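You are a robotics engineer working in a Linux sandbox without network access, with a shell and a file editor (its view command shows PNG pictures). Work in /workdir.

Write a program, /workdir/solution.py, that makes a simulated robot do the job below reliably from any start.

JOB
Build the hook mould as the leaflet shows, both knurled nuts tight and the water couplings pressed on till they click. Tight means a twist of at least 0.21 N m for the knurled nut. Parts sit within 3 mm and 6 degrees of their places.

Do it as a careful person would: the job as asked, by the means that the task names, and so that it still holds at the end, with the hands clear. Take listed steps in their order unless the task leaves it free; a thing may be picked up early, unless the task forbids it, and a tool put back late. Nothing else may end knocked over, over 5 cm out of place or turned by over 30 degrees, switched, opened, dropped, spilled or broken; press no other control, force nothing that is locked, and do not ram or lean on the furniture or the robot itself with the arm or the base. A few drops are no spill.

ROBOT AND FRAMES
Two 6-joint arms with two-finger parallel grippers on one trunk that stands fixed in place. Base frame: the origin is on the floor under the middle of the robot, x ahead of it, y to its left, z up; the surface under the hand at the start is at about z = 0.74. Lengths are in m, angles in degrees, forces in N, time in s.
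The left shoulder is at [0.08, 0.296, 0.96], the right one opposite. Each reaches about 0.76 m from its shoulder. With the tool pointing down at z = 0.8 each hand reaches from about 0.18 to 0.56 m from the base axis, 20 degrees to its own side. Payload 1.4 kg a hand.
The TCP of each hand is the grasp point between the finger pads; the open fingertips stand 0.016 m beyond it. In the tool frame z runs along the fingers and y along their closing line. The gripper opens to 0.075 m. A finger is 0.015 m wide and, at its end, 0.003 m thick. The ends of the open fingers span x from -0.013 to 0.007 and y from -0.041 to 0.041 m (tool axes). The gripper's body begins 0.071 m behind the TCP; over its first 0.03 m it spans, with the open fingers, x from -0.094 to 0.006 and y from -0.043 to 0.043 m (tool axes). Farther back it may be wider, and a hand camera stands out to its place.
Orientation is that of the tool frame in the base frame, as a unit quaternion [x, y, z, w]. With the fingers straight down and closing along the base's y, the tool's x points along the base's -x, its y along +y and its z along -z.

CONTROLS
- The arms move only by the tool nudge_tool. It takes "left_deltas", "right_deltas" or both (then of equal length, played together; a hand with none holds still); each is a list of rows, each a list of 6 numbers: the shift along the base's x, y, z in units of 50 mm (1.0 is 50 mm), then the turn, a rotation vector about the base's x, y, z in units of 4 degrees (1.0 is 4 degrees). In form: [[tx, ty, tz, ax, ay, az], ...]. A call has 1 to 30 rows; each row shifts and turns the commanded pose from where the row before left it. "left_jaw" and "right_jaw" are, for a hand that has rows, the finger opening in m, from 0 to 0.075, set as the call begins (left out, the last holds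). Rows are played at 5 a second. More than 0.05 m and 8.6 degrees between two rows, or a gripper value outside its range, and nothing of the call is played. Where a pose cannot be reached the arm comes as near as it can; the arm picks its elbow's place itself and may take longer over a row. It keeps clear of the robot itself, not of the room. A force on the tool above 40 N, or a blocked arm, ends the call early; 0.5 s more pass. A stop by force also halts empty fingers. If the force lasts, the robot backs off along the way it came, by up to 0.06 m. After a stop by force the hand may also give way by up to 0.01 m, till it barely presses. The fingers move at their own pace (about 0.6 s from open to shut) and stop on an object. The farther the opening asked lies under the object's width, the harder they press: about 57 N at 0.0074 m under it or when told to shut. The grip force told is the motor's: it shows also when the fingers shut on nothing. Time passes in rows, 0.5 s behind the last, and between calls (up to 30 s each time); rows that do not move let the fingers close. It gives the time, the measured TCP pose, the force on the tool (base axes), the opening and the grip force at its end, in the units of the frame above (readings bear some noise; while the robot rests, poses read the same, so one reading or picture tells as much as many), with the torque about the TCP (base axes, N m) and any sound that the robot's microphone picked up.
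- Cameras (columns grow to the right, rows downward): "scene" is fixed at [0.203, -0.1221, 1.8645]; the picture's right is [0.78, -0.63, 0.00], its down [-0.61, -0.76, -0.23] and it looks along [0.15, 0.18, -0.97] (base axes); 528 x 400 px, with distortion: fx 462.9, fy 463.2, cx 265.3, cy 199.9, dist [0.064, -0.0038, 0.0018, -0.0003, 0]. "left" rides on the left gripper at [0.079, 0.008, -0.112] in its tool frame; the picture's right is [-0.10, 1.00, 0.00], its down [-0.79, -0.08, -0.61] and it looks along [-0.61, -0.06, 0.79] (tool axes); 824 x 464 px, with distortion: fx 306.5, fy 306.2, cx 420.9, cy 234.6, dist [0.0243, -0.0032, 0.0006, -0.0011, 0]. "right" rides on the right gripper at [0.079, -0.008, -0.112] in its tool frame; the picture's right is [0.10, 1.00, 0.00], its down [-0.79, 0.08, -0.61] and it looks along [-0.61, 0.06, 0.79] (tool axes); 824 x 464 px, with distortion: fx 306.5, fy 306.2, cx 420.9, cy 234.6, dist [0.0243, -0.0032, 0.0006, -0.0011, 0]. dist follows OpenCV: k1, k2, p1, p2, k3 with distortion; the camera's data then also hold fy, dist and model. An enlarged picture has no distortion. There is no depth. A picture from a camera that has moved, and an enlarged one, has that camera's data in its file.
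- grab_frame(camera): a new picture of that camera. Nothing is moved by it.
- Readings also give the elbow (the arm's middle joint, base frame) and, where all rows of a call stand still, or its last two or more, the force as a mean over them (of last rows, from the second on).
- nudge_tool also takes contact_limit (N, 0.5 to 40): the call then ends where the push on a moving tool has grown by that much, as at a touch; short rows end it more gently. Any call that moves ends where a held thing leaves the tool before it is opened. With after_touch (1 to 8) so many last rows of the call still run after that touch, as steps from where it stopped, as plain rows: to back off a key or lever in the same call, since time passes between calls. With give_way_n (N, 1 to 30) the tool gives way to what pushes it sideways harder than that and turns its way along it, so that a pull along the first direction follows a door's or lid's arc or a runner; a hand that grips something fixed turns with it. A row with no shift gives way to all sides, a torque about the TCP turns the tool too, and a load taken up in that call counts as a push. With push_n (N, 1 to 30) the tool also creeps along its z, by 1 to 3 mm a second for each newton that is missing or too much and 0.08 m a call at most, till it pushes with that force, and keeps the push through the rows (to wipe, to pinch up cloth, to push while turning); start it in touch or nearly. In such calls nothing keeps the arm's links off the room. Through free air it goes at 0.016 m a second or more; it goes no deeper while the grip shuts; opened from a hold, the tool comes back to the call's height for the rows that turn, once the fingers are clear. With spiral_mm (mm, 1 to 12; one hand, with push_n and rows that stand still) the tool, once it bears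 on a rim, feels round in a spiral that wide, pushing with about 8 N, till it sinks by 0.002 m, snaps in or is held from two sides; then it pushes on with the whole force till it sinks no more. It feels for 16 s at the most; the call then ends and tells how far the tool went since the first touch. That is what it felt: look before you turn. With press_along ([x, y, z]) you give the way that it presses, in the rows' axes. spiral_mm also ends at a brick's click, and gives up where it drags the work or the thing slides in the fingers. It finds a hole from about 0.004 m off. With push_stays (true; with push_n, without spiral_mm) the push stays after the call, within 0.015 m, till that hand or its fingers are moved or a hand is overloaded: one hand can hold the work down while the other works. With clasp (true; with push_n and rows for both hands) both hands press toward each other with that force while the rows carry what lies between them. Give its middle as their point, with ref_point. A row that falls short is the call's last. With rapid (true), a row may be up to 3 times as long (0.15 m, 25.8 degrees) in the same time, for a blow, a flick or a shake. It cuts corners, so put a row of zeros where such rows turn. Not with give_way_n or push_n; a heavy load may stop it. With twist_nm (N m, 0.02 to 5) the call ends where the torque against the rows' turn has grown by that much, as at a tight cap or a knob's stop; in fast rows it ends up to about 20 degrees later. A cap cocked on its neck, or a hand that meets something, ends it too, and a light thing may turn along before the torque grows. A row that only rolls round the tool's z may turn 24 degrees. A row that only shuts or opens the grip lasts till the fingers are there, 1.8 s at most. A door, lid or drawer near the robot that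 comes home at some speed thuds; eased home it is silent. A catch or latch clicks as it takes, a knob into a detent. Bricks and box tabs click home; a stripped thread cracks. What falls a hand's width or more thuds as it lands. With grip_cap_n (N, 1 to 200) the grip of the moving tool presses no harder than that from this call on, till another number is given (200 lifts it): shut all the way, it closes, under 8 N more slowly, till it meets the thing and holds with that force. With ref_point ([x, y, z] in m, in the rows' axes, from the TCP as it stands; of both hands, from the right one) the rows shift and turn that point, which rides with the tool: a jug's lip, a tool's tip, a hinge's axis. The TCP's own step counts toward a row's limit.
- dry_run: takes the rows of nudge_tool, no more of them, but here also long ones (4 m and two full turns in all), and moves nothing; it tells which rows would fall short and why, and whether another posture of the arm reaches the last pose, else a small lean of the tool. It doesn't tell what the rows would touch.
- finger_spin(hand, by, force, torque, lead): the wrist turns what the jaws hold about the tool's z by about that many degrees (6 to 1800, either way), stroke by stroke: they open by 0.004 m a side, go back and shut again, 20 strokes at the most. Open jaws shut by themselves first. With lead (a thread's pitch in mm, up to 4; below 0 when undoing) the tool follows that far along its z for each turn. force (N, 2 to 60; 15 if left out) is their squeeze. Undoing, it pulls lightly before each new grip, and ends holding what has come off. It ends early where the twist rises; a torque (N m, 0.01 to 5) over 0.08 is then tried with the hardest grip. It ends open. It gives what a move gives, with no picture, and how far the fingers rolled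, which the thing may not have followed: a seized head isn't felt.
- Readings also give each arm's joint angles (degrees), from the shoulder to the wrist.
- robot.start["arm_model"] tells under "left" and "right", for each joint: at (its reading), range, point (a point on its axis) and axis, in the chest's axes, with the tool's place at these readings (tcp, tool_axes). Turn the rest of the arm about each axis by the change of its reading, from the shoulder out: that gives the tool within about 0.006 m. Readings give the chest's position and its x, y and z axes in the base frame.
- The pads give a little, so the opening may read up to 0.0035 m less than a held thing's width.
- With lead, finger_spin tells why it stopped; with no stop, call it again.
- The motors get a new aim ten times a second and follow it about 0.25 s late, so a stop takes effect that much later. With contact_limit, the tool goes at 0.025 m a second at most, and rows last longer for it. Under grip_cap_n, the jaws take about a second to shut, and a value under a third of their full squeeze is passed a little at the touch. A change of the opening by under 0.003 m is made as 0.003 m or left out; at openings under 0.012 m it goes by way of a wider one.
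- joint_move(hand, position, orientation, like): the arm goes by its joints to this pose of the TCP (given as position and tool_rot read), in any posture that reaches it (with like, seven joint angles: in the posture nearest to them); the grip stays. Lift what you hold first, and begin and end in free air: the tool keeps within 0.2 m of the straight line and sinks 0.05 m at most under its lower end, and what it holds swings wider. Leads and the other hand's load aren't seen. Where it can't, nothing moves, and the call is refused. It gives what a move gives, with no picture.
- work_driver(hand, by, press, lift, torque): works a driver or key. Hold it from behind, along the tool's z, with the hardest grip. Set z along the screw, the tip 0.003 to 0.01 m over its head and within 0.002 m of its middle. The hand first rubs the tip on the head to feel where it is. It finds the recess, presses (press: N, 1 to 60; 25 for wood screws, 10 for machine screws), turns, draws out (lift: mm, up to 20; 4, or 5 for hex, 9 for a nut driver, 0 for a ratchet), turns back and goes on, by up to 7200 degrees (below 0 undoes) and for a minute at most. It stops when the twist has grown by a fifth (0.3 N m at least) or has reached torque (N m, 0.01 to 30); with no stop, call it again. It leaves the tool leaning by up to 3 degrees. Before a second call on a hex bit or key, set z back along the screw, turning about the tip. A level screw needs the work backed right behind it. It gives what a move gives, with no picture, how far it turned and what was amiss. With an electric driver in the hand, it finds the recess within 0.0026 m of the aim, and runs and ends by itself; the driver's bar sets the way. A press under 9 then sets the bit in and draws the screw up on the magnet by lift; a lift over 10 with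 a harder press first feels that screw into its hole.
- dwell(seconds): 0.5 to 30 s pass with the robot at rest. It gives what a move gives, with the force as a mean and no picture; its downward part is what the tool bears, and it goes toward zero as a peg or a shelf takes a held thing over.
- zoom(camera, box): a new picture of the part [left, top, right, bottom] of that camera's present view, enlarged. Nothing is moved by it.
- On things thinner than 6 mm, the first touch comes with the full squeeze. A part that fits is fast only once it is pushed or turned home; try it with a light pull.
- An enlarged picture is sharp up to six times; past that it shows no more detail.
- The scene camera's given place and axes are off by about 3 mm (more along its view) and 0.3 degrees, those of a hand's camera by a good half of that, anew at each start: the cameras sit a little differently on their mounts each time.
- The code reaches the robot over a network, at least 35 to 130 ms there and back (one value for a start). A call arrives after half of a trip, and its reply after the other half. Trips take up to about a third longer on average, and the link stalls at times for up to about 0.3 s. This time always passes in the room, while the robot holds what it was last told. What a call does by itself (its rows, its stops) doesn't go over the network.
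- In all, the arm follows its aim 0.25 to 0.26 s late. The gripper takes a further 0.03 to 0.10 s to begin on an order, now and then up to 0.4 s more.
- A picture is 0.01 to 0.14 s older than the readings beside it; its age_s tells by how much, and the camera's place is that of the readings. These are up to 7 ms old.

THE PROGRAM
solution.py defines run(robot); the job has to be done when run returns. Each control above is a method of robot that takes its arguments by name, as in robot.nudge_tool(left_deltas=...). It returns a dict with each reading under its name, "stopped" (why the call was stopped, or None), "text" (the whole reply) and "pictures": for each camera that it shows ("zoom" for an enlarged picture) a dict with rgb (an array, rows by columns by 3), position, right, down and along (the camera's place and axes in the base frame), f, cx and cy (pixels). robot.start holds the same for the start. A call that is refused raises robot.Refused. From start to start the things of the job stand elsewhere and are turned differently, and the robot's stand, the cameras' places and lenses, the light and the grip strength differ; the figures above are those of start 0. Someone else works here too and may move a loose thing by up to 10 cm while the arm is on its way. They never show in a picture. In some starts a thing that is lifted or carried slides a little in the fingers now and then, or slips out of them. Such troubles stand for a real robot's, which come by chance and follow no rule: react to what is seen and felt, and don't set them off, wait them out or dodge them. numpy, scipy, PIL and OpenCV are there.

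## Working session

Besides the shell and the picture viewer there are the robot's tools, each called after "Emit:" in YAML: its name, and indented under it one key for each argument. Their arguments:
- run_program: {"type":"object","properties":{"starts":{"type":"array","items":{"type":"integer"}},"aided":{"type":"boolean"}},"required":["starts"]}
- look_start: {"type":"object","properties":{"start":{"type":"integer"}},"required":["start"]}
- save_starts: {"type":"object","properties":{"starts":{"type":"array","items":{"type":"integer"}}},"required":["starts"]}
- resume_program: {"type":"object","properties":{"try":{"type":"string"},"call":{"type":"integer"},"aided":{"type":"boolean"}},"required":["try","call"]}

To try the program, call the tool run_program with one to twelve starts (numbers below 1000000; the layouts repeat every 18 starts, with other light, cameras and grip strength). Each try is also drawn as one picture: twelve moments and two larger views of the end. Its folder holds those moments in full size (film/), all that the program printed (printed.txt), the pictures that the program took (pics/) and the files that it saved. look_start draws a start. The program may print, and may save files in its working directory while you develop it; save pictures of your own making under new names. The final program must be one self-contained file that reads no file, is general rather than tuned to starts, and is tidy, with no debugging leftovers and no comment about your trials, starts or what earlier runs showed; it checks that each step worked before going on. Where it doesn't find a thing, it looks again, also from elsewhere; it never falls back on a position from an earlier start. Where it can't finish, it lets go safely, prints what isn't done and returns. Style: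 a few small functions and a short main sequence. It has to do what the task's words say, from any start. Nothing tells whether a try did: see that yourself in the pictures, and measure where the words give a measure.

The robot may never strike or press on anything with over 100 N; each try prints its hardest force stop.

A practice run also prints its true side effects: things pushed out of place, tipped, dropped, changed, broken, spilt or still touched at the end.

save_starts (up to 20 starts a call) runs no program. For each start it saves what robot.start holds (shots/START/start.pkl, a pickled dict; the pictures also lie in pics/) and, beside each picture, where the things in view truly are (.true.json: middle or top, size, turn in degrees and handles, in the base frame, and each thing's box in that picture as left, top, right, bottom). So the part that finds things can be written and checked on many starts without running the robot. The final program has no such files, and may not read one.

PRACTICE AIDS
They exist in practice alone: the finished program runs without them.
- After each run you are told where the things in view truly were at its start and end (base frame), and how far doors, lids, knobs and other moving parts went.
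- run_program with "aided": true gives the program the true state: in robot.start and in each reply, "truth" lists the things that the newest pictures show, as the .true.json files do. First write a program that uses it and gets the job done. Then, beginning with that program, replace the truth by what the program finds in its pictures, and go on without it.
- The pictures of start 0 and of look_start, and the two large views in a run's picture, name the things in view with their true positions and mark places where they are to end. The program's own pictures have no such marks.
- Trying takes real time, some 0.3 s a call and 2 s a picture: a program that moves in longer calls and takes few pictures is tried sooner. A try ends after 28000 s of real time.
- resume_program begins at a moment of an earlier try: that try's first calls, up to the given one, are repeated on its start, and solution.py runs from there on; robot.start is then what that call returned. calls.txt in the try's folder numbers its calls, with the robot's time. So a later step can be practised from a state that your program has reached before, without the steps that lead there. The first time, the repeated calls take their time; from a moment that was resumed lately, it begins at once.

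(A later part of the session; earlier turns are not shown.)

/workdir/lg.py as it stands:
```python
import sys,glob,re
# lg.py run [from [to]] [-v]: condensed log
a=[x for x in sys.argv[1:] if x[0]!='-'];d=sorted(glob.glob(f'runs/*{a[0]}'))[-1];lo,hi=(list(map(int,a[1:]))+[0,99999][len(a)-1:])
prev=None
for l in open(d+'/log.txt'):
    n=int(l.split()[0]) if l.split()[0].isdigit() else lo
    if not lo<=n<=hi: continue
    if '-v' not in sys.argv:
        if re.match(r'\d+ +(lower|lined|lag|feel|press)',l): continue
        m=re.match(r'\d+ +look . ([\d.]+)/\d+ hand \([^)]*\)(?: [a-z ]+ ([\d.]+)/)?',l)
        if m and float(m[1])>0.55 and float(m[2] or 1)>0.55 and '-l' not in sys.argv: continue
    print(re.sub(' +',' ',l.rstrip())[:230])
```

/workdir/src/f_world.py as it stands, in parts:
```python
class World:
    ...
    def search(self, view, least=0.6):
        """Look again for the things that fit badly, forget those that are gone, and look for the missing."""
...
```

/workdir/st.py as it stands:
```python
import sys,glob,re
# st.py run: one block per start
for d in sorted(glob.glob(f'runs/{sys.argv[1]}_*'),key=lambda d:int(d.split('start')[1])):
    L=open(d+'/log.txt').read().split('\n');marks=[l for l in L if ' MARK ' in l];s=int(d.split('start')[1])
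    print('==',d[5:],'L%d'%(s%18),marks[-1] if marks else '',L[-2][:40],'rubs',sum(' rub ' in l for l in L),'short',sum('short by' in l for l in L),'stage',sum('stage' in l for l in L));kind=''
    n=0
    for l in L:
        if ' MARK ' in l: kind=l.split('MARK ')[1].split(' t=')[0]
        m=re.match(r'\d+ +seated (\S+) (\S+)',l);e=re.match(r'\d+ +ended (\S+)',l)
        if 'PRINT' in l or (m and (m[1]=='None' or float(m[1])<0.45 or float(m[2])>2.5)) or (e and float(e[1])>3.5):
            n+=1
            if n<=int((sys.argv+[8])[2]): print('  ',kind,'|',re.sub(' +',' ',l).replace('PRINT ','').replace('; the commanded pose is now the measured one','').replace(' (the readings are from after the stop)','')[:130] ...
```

```bash
cd /workdir
cat > bias.py <<'EOF'
import sys,glob,re,numpy as np,collections
np.set_printoptions(precision=1,suppress=True,linewidth=200)
D=collections.defaultdict(list)
for d in glob.glob(f'runs/{sys.argv[1]}_*'):
    phase='pick';L=open(d+'/log.txt').read().split('\n')
    for l,nx in zip(L,L[1:]):
        if 'MARK' in l: phase='pick'
        m=re.search(r'\) ([a-z ]+) ([\d.]+)/\d+ true\(([^)]*)\)',l)
        if not m: continue
        p='lined' if 'lined' in nx else 'seated' if 'seated' in nx else None
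        if p and float(m[2])>0.5: D[m[1],p].append([float(m[2]),*map(float,m[3].split())])
for k in sorted(D):
    a=np.array(D[k]);print(k,len(a),'share %.2f'%np.median(a[:,0]),'z median',np.median(a[:,3]),'z 10/90',np.percentile(a[:,3],[10,90]),'xy rms',np.sqrt(np.median(a[:,1]**2+a[:,2]**2)).round(1),'tilt',np.percentile(a[:,5],[10,50,90]))
EOF
python3 bias.py 025; python3 lg.py 025_start0 225 290 -l | grep -v "rub 1\|rub 2" | cut -c1-140; python3 lg.py 025_start4 27 46 -l -v | cut -c1-140
```

```text
('cover plate', 'lined') 19 share 0.78 z median -1.4 z 10/90 [-4.9  0.1] xy rms 1.9 tilt [-0.3 -0.1  0.8]
('cover plate', 'seated') 4 share 0.82 z median -0.15000000000000002 z 10/90 [-0.4 -0.1] xy rms 0.7 tilt [-0.1 -0.1  0.2]
('ejector plate', 'lined') 12 share 0.74 z median 0.30000000000000004 z 10/90 [-1.4  0.7] xy rms 0.9 tilt [-0.5 -0.2  0.6]
('ejector plate', 'seated') 5 share 0.76 z median 0.0 z 10/90 [-0.7  0.4] xy rms 0.5 tilt [-1.2 -0.5 -0.3]
('insert', 'lined') 67 share 0.73 z median 0.0 z 10/90 [-1.9  0.9] xy rms 0.9 tilt [-0.4  0.6  1.3]
('insert', 'seated') 22 share 0.77 z median -0.5 z 10/90 [-1.3  0.2] xy rms 0.9 tilt [-2.4 -0.4  0.2]
('pocket plate', 'lined') 21 share 0.72 z median -2.5 z 10/90 [-5.7 -1.1] xy rms 1.0 tilt [-0.6 -0.1  0.8]
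('pocket plate', 'seated') 5 share 0.79 z median 0.1 z 10/90 [-0.   0.3] xy rms 0.6 tilt [-0.3 -0.2 -0.1]
('runner bar', 'lined') 12 share 0.62 z median 1.15 z 10/90 [0.6 1.9] xy rms 1.1 tilt [0.  0.9 2.6]
('runner bar', 'seated') 4 share 0.76 z median -0.15 z 10/90 [-0.8  0.6] xy rms 1.0 tilt [-2.5 -1.1 -0.9]
('spacer', 'lined') 34 share 0.78 z median -2.05 z 10/90 [-2.9 -0.5] xy rms 2.2 tilt [-0.4 -0.2  0.6]
('spacer', 'seated') 16 share 0.81 z median -1.45 z 10/90 [-2.5 -0.8] xy rms 1.2 tilt [-1.4 -1.  -0.5]
('spring', 'lined') 26 share 0.57 z median 0.9 z 10/90 [0.1 1.8] xy rms 0.8 tilt [-1.1  0.6  0.9]
('spring', 'seated') 10 share 0.73 z median 1.2000000000000002 z 10/90 [-0.4  2.7] xy rms 1.0 tilt [-9.8 -3.8 -1.3]
235 ended 0.09
239 look l 0.75/593 hand (0.4 0.3 1.4 -0.0 -0.0 0.1) spring 0.79/28 true(-0.5 -0.1 1.1 0.0 -1.3) cover plate:0.37
239 seated 0.79 -0.41 (0.4 -0.4 -0.6 -1.2 0.4 0.0)
239 MARK spring t=377 cpu=20
239 PLAN right spring (372.6 -94.9) cost 1.06 w 15.60 tilt 10 to (414.9 49.7) tilt 10
242 look r 0.73/722 hand (0.4 1.5 2.2 0.2 0.4 0.0) spring 0.70/28 true(0.7 -1.2 0.5 0.0 0.0)
245 look r 0.72/680 hand (0.1 -0.5 -1.0 0.1 0.0 0.1) spring 0.57/32 true(1.2 -2.7 0.5 0.0 0.0)
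252 look r 0.69/656 hand (-0.4 0.4 -0.2 0.0 0.2 -0.2) spring 0.39/34 true(1.2 -2.7 0.5 0.0 0.0) wooden block:0.29 spring:0.39
255 look r 0.71/1340 hand (2.3 1.1 3.5 0.1 0.6 -0.0) spring 0.50/34 true(-1.4 -0.5 0.1 0.0 0.5)
258 look r 0.72/1327 hand (-0.1 0.6 -0.3 -0.1 -0.0 0.0) spring 0.46/33 true(-1.8 -1.4 0.0 0.0 -0.4)
260 look r 0.72/1316 hand (0.4 0.8 -0.1 0.0 0.0 -0.1) spring 0.57/29 true(0.8 -0.4 3.4 0.0 -12.0)
266 ! nudge_tool stopped in row 13 (right hand): the arm was blocked (hand on something outside); the commanded pose is now the measured one
266 PRINT stopped in row 13 (right hand): the arm was blocked (hand on something outside); the commanded pose is now the measured one
271 look r 0.60/686 hand (-0.8 -0.7 -0.8 0.2 -0.1 -0.0) spring 0.54/34 true(7.2 -1.1 3.4 0.0 7.2) base:0.40 ejector plate:0.37 wooden block:
281 look r 0.73/824 hand (1.0 -2.3 0.5 0.2 -0.2 -0.1) spring 0.05/19 true(-11.7 -23.9 0.5 0.0 0.0) spring:0.05
281 MARK spring t=438 cpu=23
281 PLAN right spring (372.9 -93.9) cost 1.04 w 15.60 tilt 10 to (414.9 49.7) tilt 10
283 look r 0.67/1079 hand (1.6 3.9 0.3 0.2 0.3 -0.4) spring 0.05/27 true(-11.7 -23.9 0.5 0.0 0.0) spring:0.42 spring:0.05
283 PRINT the spring is not where it was
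286 MARK spring t=447 cpu=24
286 PLAN right spring (357.5 -117.6) cost 0.45 w 15.60 tilt 10 to (414.9 49.7) tilt 10
288 look r 0.72/817 hand (-0.2 0.8 -0.4 -0.2 -0.1 0.0) spring 0.73/28 true(3.0 -0.4 0.5 0.0 0.0)
27 look r 0.76/1259 hand (-7.0 -14.9 -1.9 0.6 -0.9 -0.6) coupling:0.44
27 look r 0.74/1005 hand (1.5 -1.4 -0.2 0.3 -0.0 -0.2)
27 look r 0.74/754 hand (-3.2 -2.5 -0.5 0.2 -0.1 0.2)
27 look r 0.72/812 hand (0.6 0.7 -0.6 -0.1 -0.2 -0.3)
27 look r 0.71/626 hand (1.6 -0.7 -0.6 -0.1 0.8 -0.1)
27 look r 0.70/284 hand (0.2 -0.2 -0.4 0.2 0.1 0.1)
27 MARK spacer t=47 cpu=14
27 PLAN right spacer (566.9 -103.0) cost 2.95 w 30 tilt 30 to (508.3 -8.6) tilt 30
29 look r 0.70/1052 hand (-0.2 -0.5 1.0 0.0 0.6 0.1) spacer 0.72/115 true(-0.7 -0.3 0.2 -0.1 0.0)
33 look r 0.61/865 hand (0.2 -0.0 -1.2 0.1 0.0 -0.1) spacer 0.05/110 true(-67.7 -7.9 0.2 -3.1 0.0) spacer:0.05
39 PRINT the fingers missed the spacer
42 MARK spacer t=70 cpu=15
42 PLAN right spacer (567.6 -101.9) cost 2.95 w 30 tilt 30 to (508.3 -8.6) tilt 30
44 look r 0.65/1048 hand (0.2 0.8 0.1 -0.1 0.1 -0.1) spacer 0.03/112 true(-67.7 -7.9 0.2 -3.1 0.0) spacer:0.03
44 PRINT the spacer is not where it was
```

```bash
cd /workdir && wc -l src/*.py && ls
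```

```text
  179 src/a_geometry.py
   85 src/b_parts.py
  188 src/c_arm.py
  208 src/d_fit.py
  136 src/e_find.py
  152 src/f_world.py
  188 src/g_plan.py
  311 src/h_work.py
 1447 total
__pycache__
bias.py
dev.py
ed.py
harness.py
kin.py
kin0.py
lg.py
meas.py
mont.py
pics
plain.py
reach.py
runs
sh.py
shapes_dev.py
shots
solution.py
src
st.py
start0
t_base.py
t_cal.py
t_cal2.py
t_cal3.py
t_dims.py
t_find.py
t_finger.py
t_fr.py
t_lag.py
t_leaf.py
t_map.py
t_mount.py
t_mount2.py
t_plan.py
t_rect.py
t_refit.py
t_stiff.py
t_wb.py
t_why.py
t_world.py
t_zoom.py
tmp
vdev.py
```

```bash
cd /workdir && cat src/a_*.py src/b_*.py
```

```text
import functools

import cv2
import numpy as np
from scipy.optimize import least_squares
from scipy.spatial import ConvexHull
from scipy.spatial.transform import Rotation

cv2.setNumThreads(1)

# ---------------------------------------------------------------- geometry

TABLE = 740.0
BARE, GREY, BRASS, RED, BLUE, UNSEEN = range(6)
RANDOM = np.random.default_rng(0)


def turn(axis, degrees):
    """Rotation matrix about a coordinate axis (0, 1, 2)."""
    c, s = np.cos(np.radians(degrees)), np.sin(np.radians(degrees))
    i, j = (axis + 1) % 3, (axis + 2) % 3
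    R = np.eye(3)
    R[i, i], R[i, j], R[j, i], R[j, j] = c, -s, s, c
    return R


def pose(p=(0, 0, 0), R=np.eye(3)):
    T = np.eye(4)
    T[:3, :3], T[:3, 3] = R, p
    return T


def flat(x, y, z, yaw=0.0):
    return pose((x, y, z), turn(2, yaw))


def inv(T):
    return pose(-T[:3, :3].T @ T[:3, 3], T[:3, :3].T)


def apply(T, points):
    return np.asarray(points, float) @ T[:3, :3].T + T[:3, 3]


def from_twist(v):
    """Pose from a shift and a rotation vector in degrees."""
    return pose(v[:3], cv2.Rodrigues(np.radians(np.asarray(v[3:], float)))[0])


def to_twist(T):
    return np.r_[T[:3, 3], Rotation.from_matrix(T[:3, :3]).as_rotvec(degrees=True)]


def raised(T, height):
    return pose((0, 0, height)) @ T


def heading(T):
    return np.degrees(np.arctan2(T[1, 0], T[0, 0]))


def lean(T):
    return np.degrees(np.arccos(np.clip(T[2, 2], -1, 1)))


def norm(v):
    return np.sqrt(np.einsum("...i,...i", v, v))


def apply_all(poses, points):
    return points @ poses[:, :3, :3].transpose(0, 2, 1) + poses[:, None, :3, 3]


def from_twists(twists):
    T = np.tile(np.eye(4), (len(twists), 1, 1))
    T[:, :3, :3], T[:, :3, 3] = Rotation.from_rotvec(twists[:, 3:], degrees=True).as_matrix(), twists[:, :3]
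    return T


def some(count, limit):
    """Indices of at most `limit` items, evenly spread."""
    return np.linspace(0, count - 1, min(count, limit)).astype(int)


class Shape:
    """Convex solids (for hiding and collisions) and the edges that a camera can see."""

    FACES = 18

    def __init__(self, tint=GREY):
        self.tint, self.corners, self.rods, self.planes = tint, [], [], np.zeros((0, self.FACES, 4))
        self.points, self.steps, self.skin = np.zeros((3, 0, 3))
        self.tints = np.zeros(0, int)

    def solid(self, corners, tint=None):
        hull = ConvexHull(corners)
        self.planes = np.r_[self.planes, [np.resize(np.unique(hull.equations.round(5), axis=0), (self.FACES, 4))]]
        weights = RANDOM.dirichlet((0.6, 0.6, 0.6), int(hull.area / 8 / len(hull.simplices)) + 5)
        skin = np.vstack([hull.points, *(weights @ hull.points[hull.simplices])])
        skin = skin[np.unique(np.floor(skin / max(3, hull.area ** 0.5 / 30)), axis=0, return_index=True)[1]]
        self.skin, self.tints = np.r_[self.skin, skin], np.r_[self.tints, [tint or self.tint] * len(skin)]
        self.corners.append(hull.points)
        self.centres = np.array([(c.min(0) + c.max(0)) / 2 for c in self.corners])
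        self.radii = np.array([norm(c - m).max() for c, m in zip(self.corners, self.centres)])
        self.low, self.high = np.vstack(self.corners).min(0), np.vstack(self.corners).max(0)
        return self

    def line(self, *path):
        for a, b in zip(np.array(path[:-1], float), np.array(path[1:], float)):
            n = int(np.ceil(norm(b - a) / (2.5 if norm(b - a) < 60 else 5)))
            self.points = np.r_[self.points, a + (np.arange(n)[:, None] + 0.5) / n * (b - a)]
            self.steps = np.r_[self.steps, np.tile((b - a) / n, (n, 1))]
        return self

    def outline(self, corners, z):
        return self.line(*[(x, y, z) for x, y in corners + corners[:1]])

    def circle(self, x, y, r, z):
        a = np.linspace(0, 2 * np.pi, int(8 + 2 * r), endpoint=False)
        self.points = np.r_[self.points, np.c_[x + r * np.cos(a), y + r * np.sin(a), 0 * a + z]]
        self.steps = np.r_[self.steps, np.c_[-np.sin(a), np.cos(a), 0 * a] * r * a[1]]
        return self

    def block(self, x0, x1, y0, y1, z0, z1):
        return self.solid([(x, y, z) for x in (x0, x1) for y in (y0, y1) for z in (z0, z1)])

    def frame(self, length, width, z0, z1):
        corners = rectangle(0, length, width)
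        for x, y in corners:
            self.line((x, y, z0), (x, y, z1))
        return self.outline(corners, z0).outline(corners, z1)

    def box(self, length, width, height, bevel=0.0):
        x, y = length / 2 - bevel, width / 2 - bevel
        return self.block(-x, x, -y, y, bevel, height - bevel).frame(2 * x, 2 * y, bevel, height - bevel)

    def rod(self, x, y, r, z0, z1, rims=(), tint=None):
        a = np.arange(16) * np.pi / 8
        self.solid([(x + r * c, y + r * s, z) for c, s in zip(np.cos(a), np.sin(a)) for z in (z0, z1)], tint)
        self.rods += [(x, y, r, z) for z in np.arange(z0 + 1.25, z1, 2.5)]
        for z in rims:
            self.circle(x, y, r, z)
        return self

    def edges(self, eye):
        """Edge points and their steps along the edge, with the outlines of rods as seen from eye."""
        if not self.rods:
            return self.points, self.steps
        x, y, r, z = np.array(self.rods * 2).T
        side = np.repeat([1, -1], len(self.rods))
        away = np.maximum(np.hypot(eye[0] - x, eye[1] - y), r)
        a = np.arctan2(eye[1] - y, eye[0] - x) + side * np.arccos(r / away)
        outline = np.c_[x + r * np.cos(a), y + r * np.sin(a), z]
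        return np.r_[self.points, outline], np.r_[self.steps, np.tile((0, 0, 2.5), (len(z), 1))]


def rectangle(x, length, width):
    return [(x + i * length / 2, j * width / 2) for i, j in ((-1, -1), (1, -1), (1, 1), (-1, 1))]


class Body:
    """Something with a pose that pictures can improve."""

    def __init__(self, kind, T, stance=np.eye(4), shape=None):
        self.kind, self.pose, self.stance, self.shape = kind, T, stance, shape or SHAPES[kind]
        self.sigma, self.share = 3.0, None

    def footing(self):
        """The level frame on the table under a body that rests in its stance."""
        T = self.pose @ inv(self.stance)
        return flat(*T[:2, 3], TABLE, heading(T))

    def drop(self, eye):
        """Shift the body along the line of sight till it rests on the table."""
        ray, height = self.pose[:3, 3] - eye, (self.pose @ inv(self.stance))[2, 3] - TABLE
        self.pose = pose(-ray * height / ray[2]) @ self.pose
        self.pose = self.footing() @ self.stance


# ---------------------------------------------------------------- the parts (origin: middle of the underside)

POST, GUIDE, NIPPLE = 106, 49, 58
POCKETS = (-69, -29, 29, 69)
PINS = ((-63, 8.5), (-23, 8.5), (23, -8.5), (63, -8.5))
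HOOK = [(-13.3, 16.9), (-3.4, 20.7), (6, 17), (7.7, 6.7), (2.5, 3.6), (0.4, 6.4), (3.5, 8.6), (2.4, 13.9), (-3.5, 16.3),
        (-9.8, 13.8), (-9.9, -3.9), (13, -9.5), (14.9, -12.5), (14.6, -16.5), (12, -19.3), (-12.5, -21.3), (-15.3, -19.2)]


def make_shapes():
    base, ejector, cover = Shape().box(262, 80, 16), Shape(RED).box(176, 50, 10), Shape().box(242, 56, 12)
    pocket = Shape().block(-121, 121, -28, 28, 0, 10).frame(242, 56, 0, 16)
    spacer = Shape().box(30, 56, 30, 0.35).circle(0, 0, 6.6, 30)
    runner = Shape().box(14, 48, 16, 0.35)
    for k in (-1, 1):
        base.rod(k * POST, 0, 6, 16, 83, [16]).rod(k * POST, 0, 5.2, 83, 96.5).circle(k * POST, 0, 4, 98)
        base.rod(k * GUIDE, 0, 4, 16, 40, [16]).circle(k * GUIDE, 0, 2.2, 44).rod(k * POST, k * 19, 2.5, 16, 22)
        spacer.circle(0, k * 19, 3.1, 30)
        ejector.circle(k * GUIDE, 0, 4.5, 10)
        pocket.block(-121, 121, k * 24.5, k * 28, 10, 16).circle(k * POST, 0, 6.6, 16)
        for x0, x1 in ((7.5, 10.5), (47.5, 50.5), (87.5, 121)):
            pocket.block(k * x0, k * x1, -28, 28, 10, 16)
        runner.line((-7, 2 * k, 16), (7, 2 * k, 16))
        cover.circle(k * POST, 0, 6.6, 12).rod(k * NIPPLE, 0, 3.6, 12, 20, [12], BRASS).circle(k * NIPPLE, 0, 2, 22)
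    for x, y in PINS:
        ejector.rod(x, y, 2, 10, 53, tint=UNSEEN)
        pocket.circle(x, y, 2.6, 10)
    for x in (0, *POCKETS):
        pocket.outline(rectangle(x, 37 if x else 15, 49), 16).outline(rectangle(x, 37 if x else 15, 49), 10)
    insert = Shape(BRASS).box(36, 48, 16, 0.35).circle(-6.1, -8.4, 2.55, 16).outline(HOOK, 16.1)
    return {
        "base": base, "pocket plate": pocket, "cover plate": cover.circle(0, 0, 6.6, 12), "ejector plate": ejector,
        "spacer": spacer, "insert": insert.outline([(-9.3, -12.5), (9.4, -13.1), (9.4, -15.6), (-9.3, -15.3)], 16.1),
        "wooden block": Shape(BRASS).box(40, 40, 20).circle(0, 0, 7, 20),
        "ring": Shape().rod(0, 0, 23, 0, 10, [0, 10]).circle(0, 0, 11.7, 10),
        "runner bar": runner,
        "coupling": Shape(BLUE).rod(0, 0, 8.5, 0, 16, [0, 16]).circle(0, 0, 4, 0)
        .rod(0, 0, 8.5, 16, 18.5, [18.5], BRASS).rod(0, 0, 3.8, 18.5, 34, [34], BRASS),
        "nut": Shape(BRASS).rod(0, 0, 14.7, 3.5, 14, [3.5, 14]).rod(0, 0, 10, 0, 3.5).circle(0, 0, 5.2, 14),
        "bush": Shape().rod(0, 0, 11, 11.5, 28, [11.5, 28]).rod(0, 0, 5.8, 0, 11.5).circle(0, 0, 9.3, 29.7),
        "spring": Shape(BLUE).rod(0, 0, 7.8, 0, 19, [1.3, 18]).circle(0, 0, 5.5, 18),
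    }


@functools.lru_cache(maxsize=None)
def hand_shape(gap):
    """The gripper with its camera and wrist, in the tool frame."""
    hand = Shape().block(-94, 8, -45, 45, -105, -70).block(-85, 5, -38, 38, -210, -105).block(5, 94, -22, 22, -140, -116)
    sections = ((16, -5, 3), (-9, -31, 7.5), (-54, -90, 26))
    for k in (-1, 1):
        for piece in (sections[:2], sections[1:]):
            hand.solid([(x, k * (gap / 2 + y), z) for z, back, width in piece for x in (back, 7) for y in (0, width)])
        hand.block(-94, 8, k * gap / 2, k * (gap / 2 + 28), -75, -54)
    return hand


def finger_outline(gap):
    """The fingers' outlines as their own camera sees them."""
    fingers = Shape().block(0, 1, 0, 1, -201, -200)
    for k in (-1, 1):
        for path in (((7.5, 2.15, 12.1), (7.5, 6.55, -12.9), (7.5, 18.6, -41.9)), ((7.5, -0.2, 13.2), (7.5, 1.8, 13.2)),
                     ((-10.8, 0, 10.1), (-25.4, 0, -10.9), (-38.6, 0, -31.9))):
            fingers.line(*[(x, k * (gap / 2 + y), z) for x, y, z in path])
    return fingers


SHAPES = make_shapes()
COUNTS = dict.fromkeys(SHAPES, 1) | {"spacer": 2, "spring": 2, "insert": 4, "nut": 2, "coupling": 2}
TURNS = dict.fromkeys(SHAPES, 180) | dict.fromkeys(("ring", "nut", "bush", "spring", "coupling"), 0) | {"insert": 360}
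WAISTS = {"spacer": 15, "insert": 8, "runner bar": 8, "spring": 9.5, "nut": 8.7, "bush": 19.7, "ring": 5, "coupling": 11}
UPRIGHT = np.eye(4)


def stances(kind):
    """The ways in which a thing can rest on the table; the usual one comes first."""
    if kind not in WAISTS:
        return [UPRIGHT]
    rolls = {"spacer": [(0, 90), (1, 90)], "spring": [(1, 90)], "coupling": [(1, 90)], "ring": [(1, 90)],
             "runner bar": [(1, 90), (1, 180), (0, 90)], "insert": [(1, 180), (1, 90), (1, -90), (0, 90), (0, -90)]}
    turned = [pose(R=turn(*roll)) @ pose((0, 0, -WAISTS[kind])) for roll in rolls.get(kind, [(1, 90), (1, 180)])]
    turned = [raised(T, -apply(T, np.vstack(SHAPES[kind].corners))[:, 2].min()) for T in turned]
    return turned + [UPRIGHT] if kind == "coupling" else [UPRIGHT] + turned


STANCES = {kind: stances(kind) for kind in SHAPES}
```

```bash
cd /workdir && cat src/c_*.py
```

```text
# ---------------------------------------------------------------- arms

LINKS = ((0, 0, 0), (20, 0, 0), (0, 0, 264), (0, 0, 252.2), (0, 0, 74), (0, 0, 0))
AXES = (2, 1, 1, 1, 0, 2)
BENT = np.array([0, 0, -13.76, 13.76, 0, 0])
LOW, HIGH = np.array([[-148, -88, 26, -88, -88, -118], [148, 118, 175, 88, 88, 118]])
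STIFFNESS = np.radians([80, 80, 80, 8, 7, 7])
TCP, PAD = pose((44, 0, 166.3)), pose((1, 0, 10))
DOWN = pose(R=turn(1, 180))
MOUNTS = {"left": (79, 7.75, -112, -28.41, -31.36, 91.78), "right": (79, -7.75, -112, -30.56, -27.74, 81.13)}


class Trouble(Exception):
    """A step did not go as planned."""


def chain(q, errors=None):
    """The frames from the shoulder to the TCP, each followed by a small error twist."""
    errors = [np.eye(4)] * 8 if errors is None else from_twists(errors)
    frames = [errors[0]]
    for link, axis, angle, error in zip(LINKS, AXES, q + BENT, errors[1:]):
        frames.append(frames[-1] @ pose(link, turn(axis, angle)) @ error)
    return frames + [frames[-1] @ TCP @ errors[7]]


def solve(T):
    """Joint angles for TCP poses relative to the shoulder; out of reach gives a straight elbow."""
    R = T[..., :3, :3]
    x, y, z = np.moveaxis(T[..., :3, 3] - R @ TCP[:3, 3], -1, 0)
    swing = np.arctan2(y, x)
    c, s = np.cos(swing)[..., None], np.sin(swing)[..., None]
    out, side = c * R[..., 0, :] + s * R[..., 1, :], c * R[..., 1, :] - s * R[..., 0, :]
    pitch = np.arctan2(out[..., 2], R[..., 2, 2]) % (2 * np.pi)
    r, h = np.hypot(x, y) - 20 - 74 * np.sin(pitch), z - 74 * np.cos(pitch)
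    bend = np.arccos(np.clip((r * r + h * h - 264 ** 2 - 252.2 ** 2) / (2 * 264 * 252.2), -1, 1))
    lift = np.arctan2(r, h) - np.arctan2(252.2 * np.sin(bend), 264 + 252.2 * np.cos(bend))
    wrist = pitch - lift - bend, -np.arcsin(side[..., 2].clip(-1, 1)), np.arctan2(side[..., 0], side[..., 1])
    return np.degrees(np.stack((swing, lift, bend, *wrist), -1)) - BENT


def margin(q):
    return np.minimum(q - LOW, HIGH - q).min(-1)


def leverage(q, point):
    """The joint torques (N m) for each unit of force at a point of the tool, and of torque (base axes)."""
    frames = chain(q)
    point = apply(frames[-1], point)
    return np.array([np.r_[np.cross(F[:3, i], point - F[:3, 3]) / 1000, F[:3, i]] for F, i in zip(frames[1:], AXES)])


class Kinematics:
    """Where the hand truly is for given joint readings; a Kalman filter learns the arm's errors."""

    def __init__(self, side):
        self.shoulder = pose((60, 300 * side, 960))
        sizes = np.tile([1.5, 1.5, 1.5, 0.1, 0.1, 0.1], (9, 1))
        sizes[0, :2], sizes[7], sizes[8] = 20, (1.5, 1.5, 1.5, 0.5, 0.7, 0.5), 0.7
        self.offsets = [6 * (j + 1) + 3 + axis for j, axis in enumerate(AXES)]
        sizes.flat[self.offsets] = 2.5
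        self.errors, self.doubt, self.last = np.zeros(54), np.diag(sizes.ravel() ** 2), np.zeros(6)

    @staticmethod
    def loads(q):
        """How much the hand's weight bends each joint."""
        return -3.3 * leverage(q, (-44, 0, -116))[:, 2]

    def frames(self, q):
        return [self.shoulder @ F for F in chain(q + self.errors[48:] * self.loads(q), self.errors[:48].reshape(8, 6))]

    def tool(self, q):
        return self.frames(q)[-1]

    def roughly(self, T):
        """Joint readings for one or many tool poses, good to a degree."""
        stand, tool = self.shoulder @ from_twist(self.errors[:6]), from_twist(self.errors[42:48])
        return solve(inv(stand) @ T @ inv(tool)) - self.errors[self.offsets]

    def joints(self, T):
        q = goal = self.roughly(T)
        for _ in range(3):
            q = q + goal - self.roughly(self.tool(q))
        return q

    def slope(self, q):
        frames = self.frames(q)
        H = np.hstack([carry_twist(inv(F) @ frames[-1]) for F in frames])
        return np.c_[H, H[:, self.offsets] * self.loads(q)]

    def loosen(self, degrees):
        self.doubt[self.offsets, self.offsets] += np.square(degrees)

    def expect(self, q):
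        """The covariance of the tool's pose; play in the gears adds to it whenever the joints have moved."""
        motion, self.last = np.abs(q - self.last), q
        self.loosen(np.sqrt(np.minimum(motion, 0.06) ** 2 + 1e-4 * motion + 1e-4))
        H = self.slope(q)
        return H @ self.doubt @ H.T

    def learn(self, q, T, covariance):
        """Take in a tool pose and its covariance that were fitted with this filter's own as a prior."""
        H = self.slope(q)
        prior = H @ self.doubt @ H.T
        gain = self.doubt @ H.T @ np.linalg.inv(prior)
        for _ in range(3):
            self.errors += gain @ to_twist(inv(self.tool(q)) @ T)
        self.doubt -= gain @ (prior - covariance) @ gain.T


class Arm:
    def __init__(self, robot, name):
        self.robot, self.name, self.side = robot, name, 1 if name == "left" else -1
        self.model, self.mount = Kinematics(self.side), from_twist(MOUNTS[name])
        self.held = self.grip = None
        self.note(robot.start)
        self.aim = self.q
        self.find_mount(View(robot.start["pictures"][name], self))

    def find_mount(self, view):
        """Correct the camera's place on the hand by where it sees the fingers."""
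        fingers = Body("fingers", view.hand.pose, shape=finger_outline(self.gap))
        fit([view], [fingers], [Hint(fingers, (2, 2, 2, 0.1, 0.1, 0.1), fingers.pose)], reaches=(8, 5, 3, 2))
        self.mount = inv(fingers.pose) @ view.camera

    def feel(self, view):
        """Find by sight how the held part lies in the fingers; it may have slid."""
        body, hand, found = self.held, view.hand, []
        slide = np.array([1, 0.3, 1, 0.4, 1.5, 0.4]) * (1, 1, 1, 1, min(1, 50 / body.shape.high[0]), 1)
        for spread in (0.5, 4):
            body.pose = hand.pose @ self.grip
            if spread > 1:
                body.pose = align(view, [body], [hand], hand.pose @ PAD, np.diag(spread * slide) ** 2) @ body.pose
            hint = Hint(body, spread * slide, hand.pose @ self.grip, axes=inv(self.grip) @ PAD)
            found.append((fit([view], [body], [hint], [hand], (5, 3, 2)).share[body] - 0.05 * len(found), body.pose))
            if found[0][0] > self.fit_share - 0.06:
                break
        share, T = max(found, key=lambda f: f[0])
        if share > 0.4:
            NOTE("   feel", self.fit_share, [round(f[0], 2) for f in found], to_twist(inv(hand.pose @ PAD) @ T @ inv(self.grip) @ PAD))  #D
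            self.grip, self.fit_share = inv(hand.pose) @ T, share
        body.pose = hand.pose @ self.grip

    def note(self, reply):
        R = Rotation.from_quat(reply[self.name + "_tool_rot"]).as_matrix()
        self.q = solve(inv(self.model.shoulder) @ pose(np.multiply(reply[self.name + "_position"], 1000), R))
        self.gap, self.reply = 1000 * reply[self.name + "_finger_gap"], reply

    @property
    def pose(self):
        return self.model.tool(self.q)

    def hand(self):
        return Body("hand", self.pose, shape=hand_shape(round(self.gap)))

    def look(self):
        return View(self.robot.grab_frame(camera=self.name)["pictures"][self.name], self)

    def play(self, path, step=40, jaw=None, rest=0, **options):
        """Move the aim through joint waypoints, in rows of at most `step` mm."""
        poses = [chain(self.aim)[-1]]
        for a, b in zip([self.aim, *path], path):
            n = int(np.ceil(max(np.abs(b - a) @ (9, 9, 8, 4.5, 3.5, 1) / step / 3, 1)))
            while True:
                leg = [chain(a + (b - a) * k / n)[-1] for k in range(n + 1)]
                size = max(max(norm(r[:3]) * 50 / step, norm(r[3:]) * 4 / min(8.4, step / 3)) for r in rows_between(leg))
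                if size <= 1:
                    break
                n = max(n + 1, int(n * size))
            poses += leg[1:]
        rows = rows_between(poses + poses[-1:] * rest)
        if jaw is not None:
            options[self.name + "_jaw"] = float(np.clip(jaw, 0, 75)) / 1000
        for i in range(0, len(rows), 30):
            self.note(self.robot.nudge_tool(**{self.name + "_deltas": rows[i:i + 30]}, **options))
            if self.reply["stopped"]:
                self.aim = self.q
                raise Trouble(self.reply["stopped"])
        self.aim = path[-1] if len(path) else self.aim
        CALL(self)  #D

    def jaw(self, gap, force=200):
        self.play([], jaw=gap, rest=4, grip_cap_n=force)


def rows_between(poses):
    return [[*(b[:3, 3] - a[:3, 3]) / 50, *to_twist(b @ inv(a))[3:] / 4] for a, b in zip(poses, poses[1:])]
```

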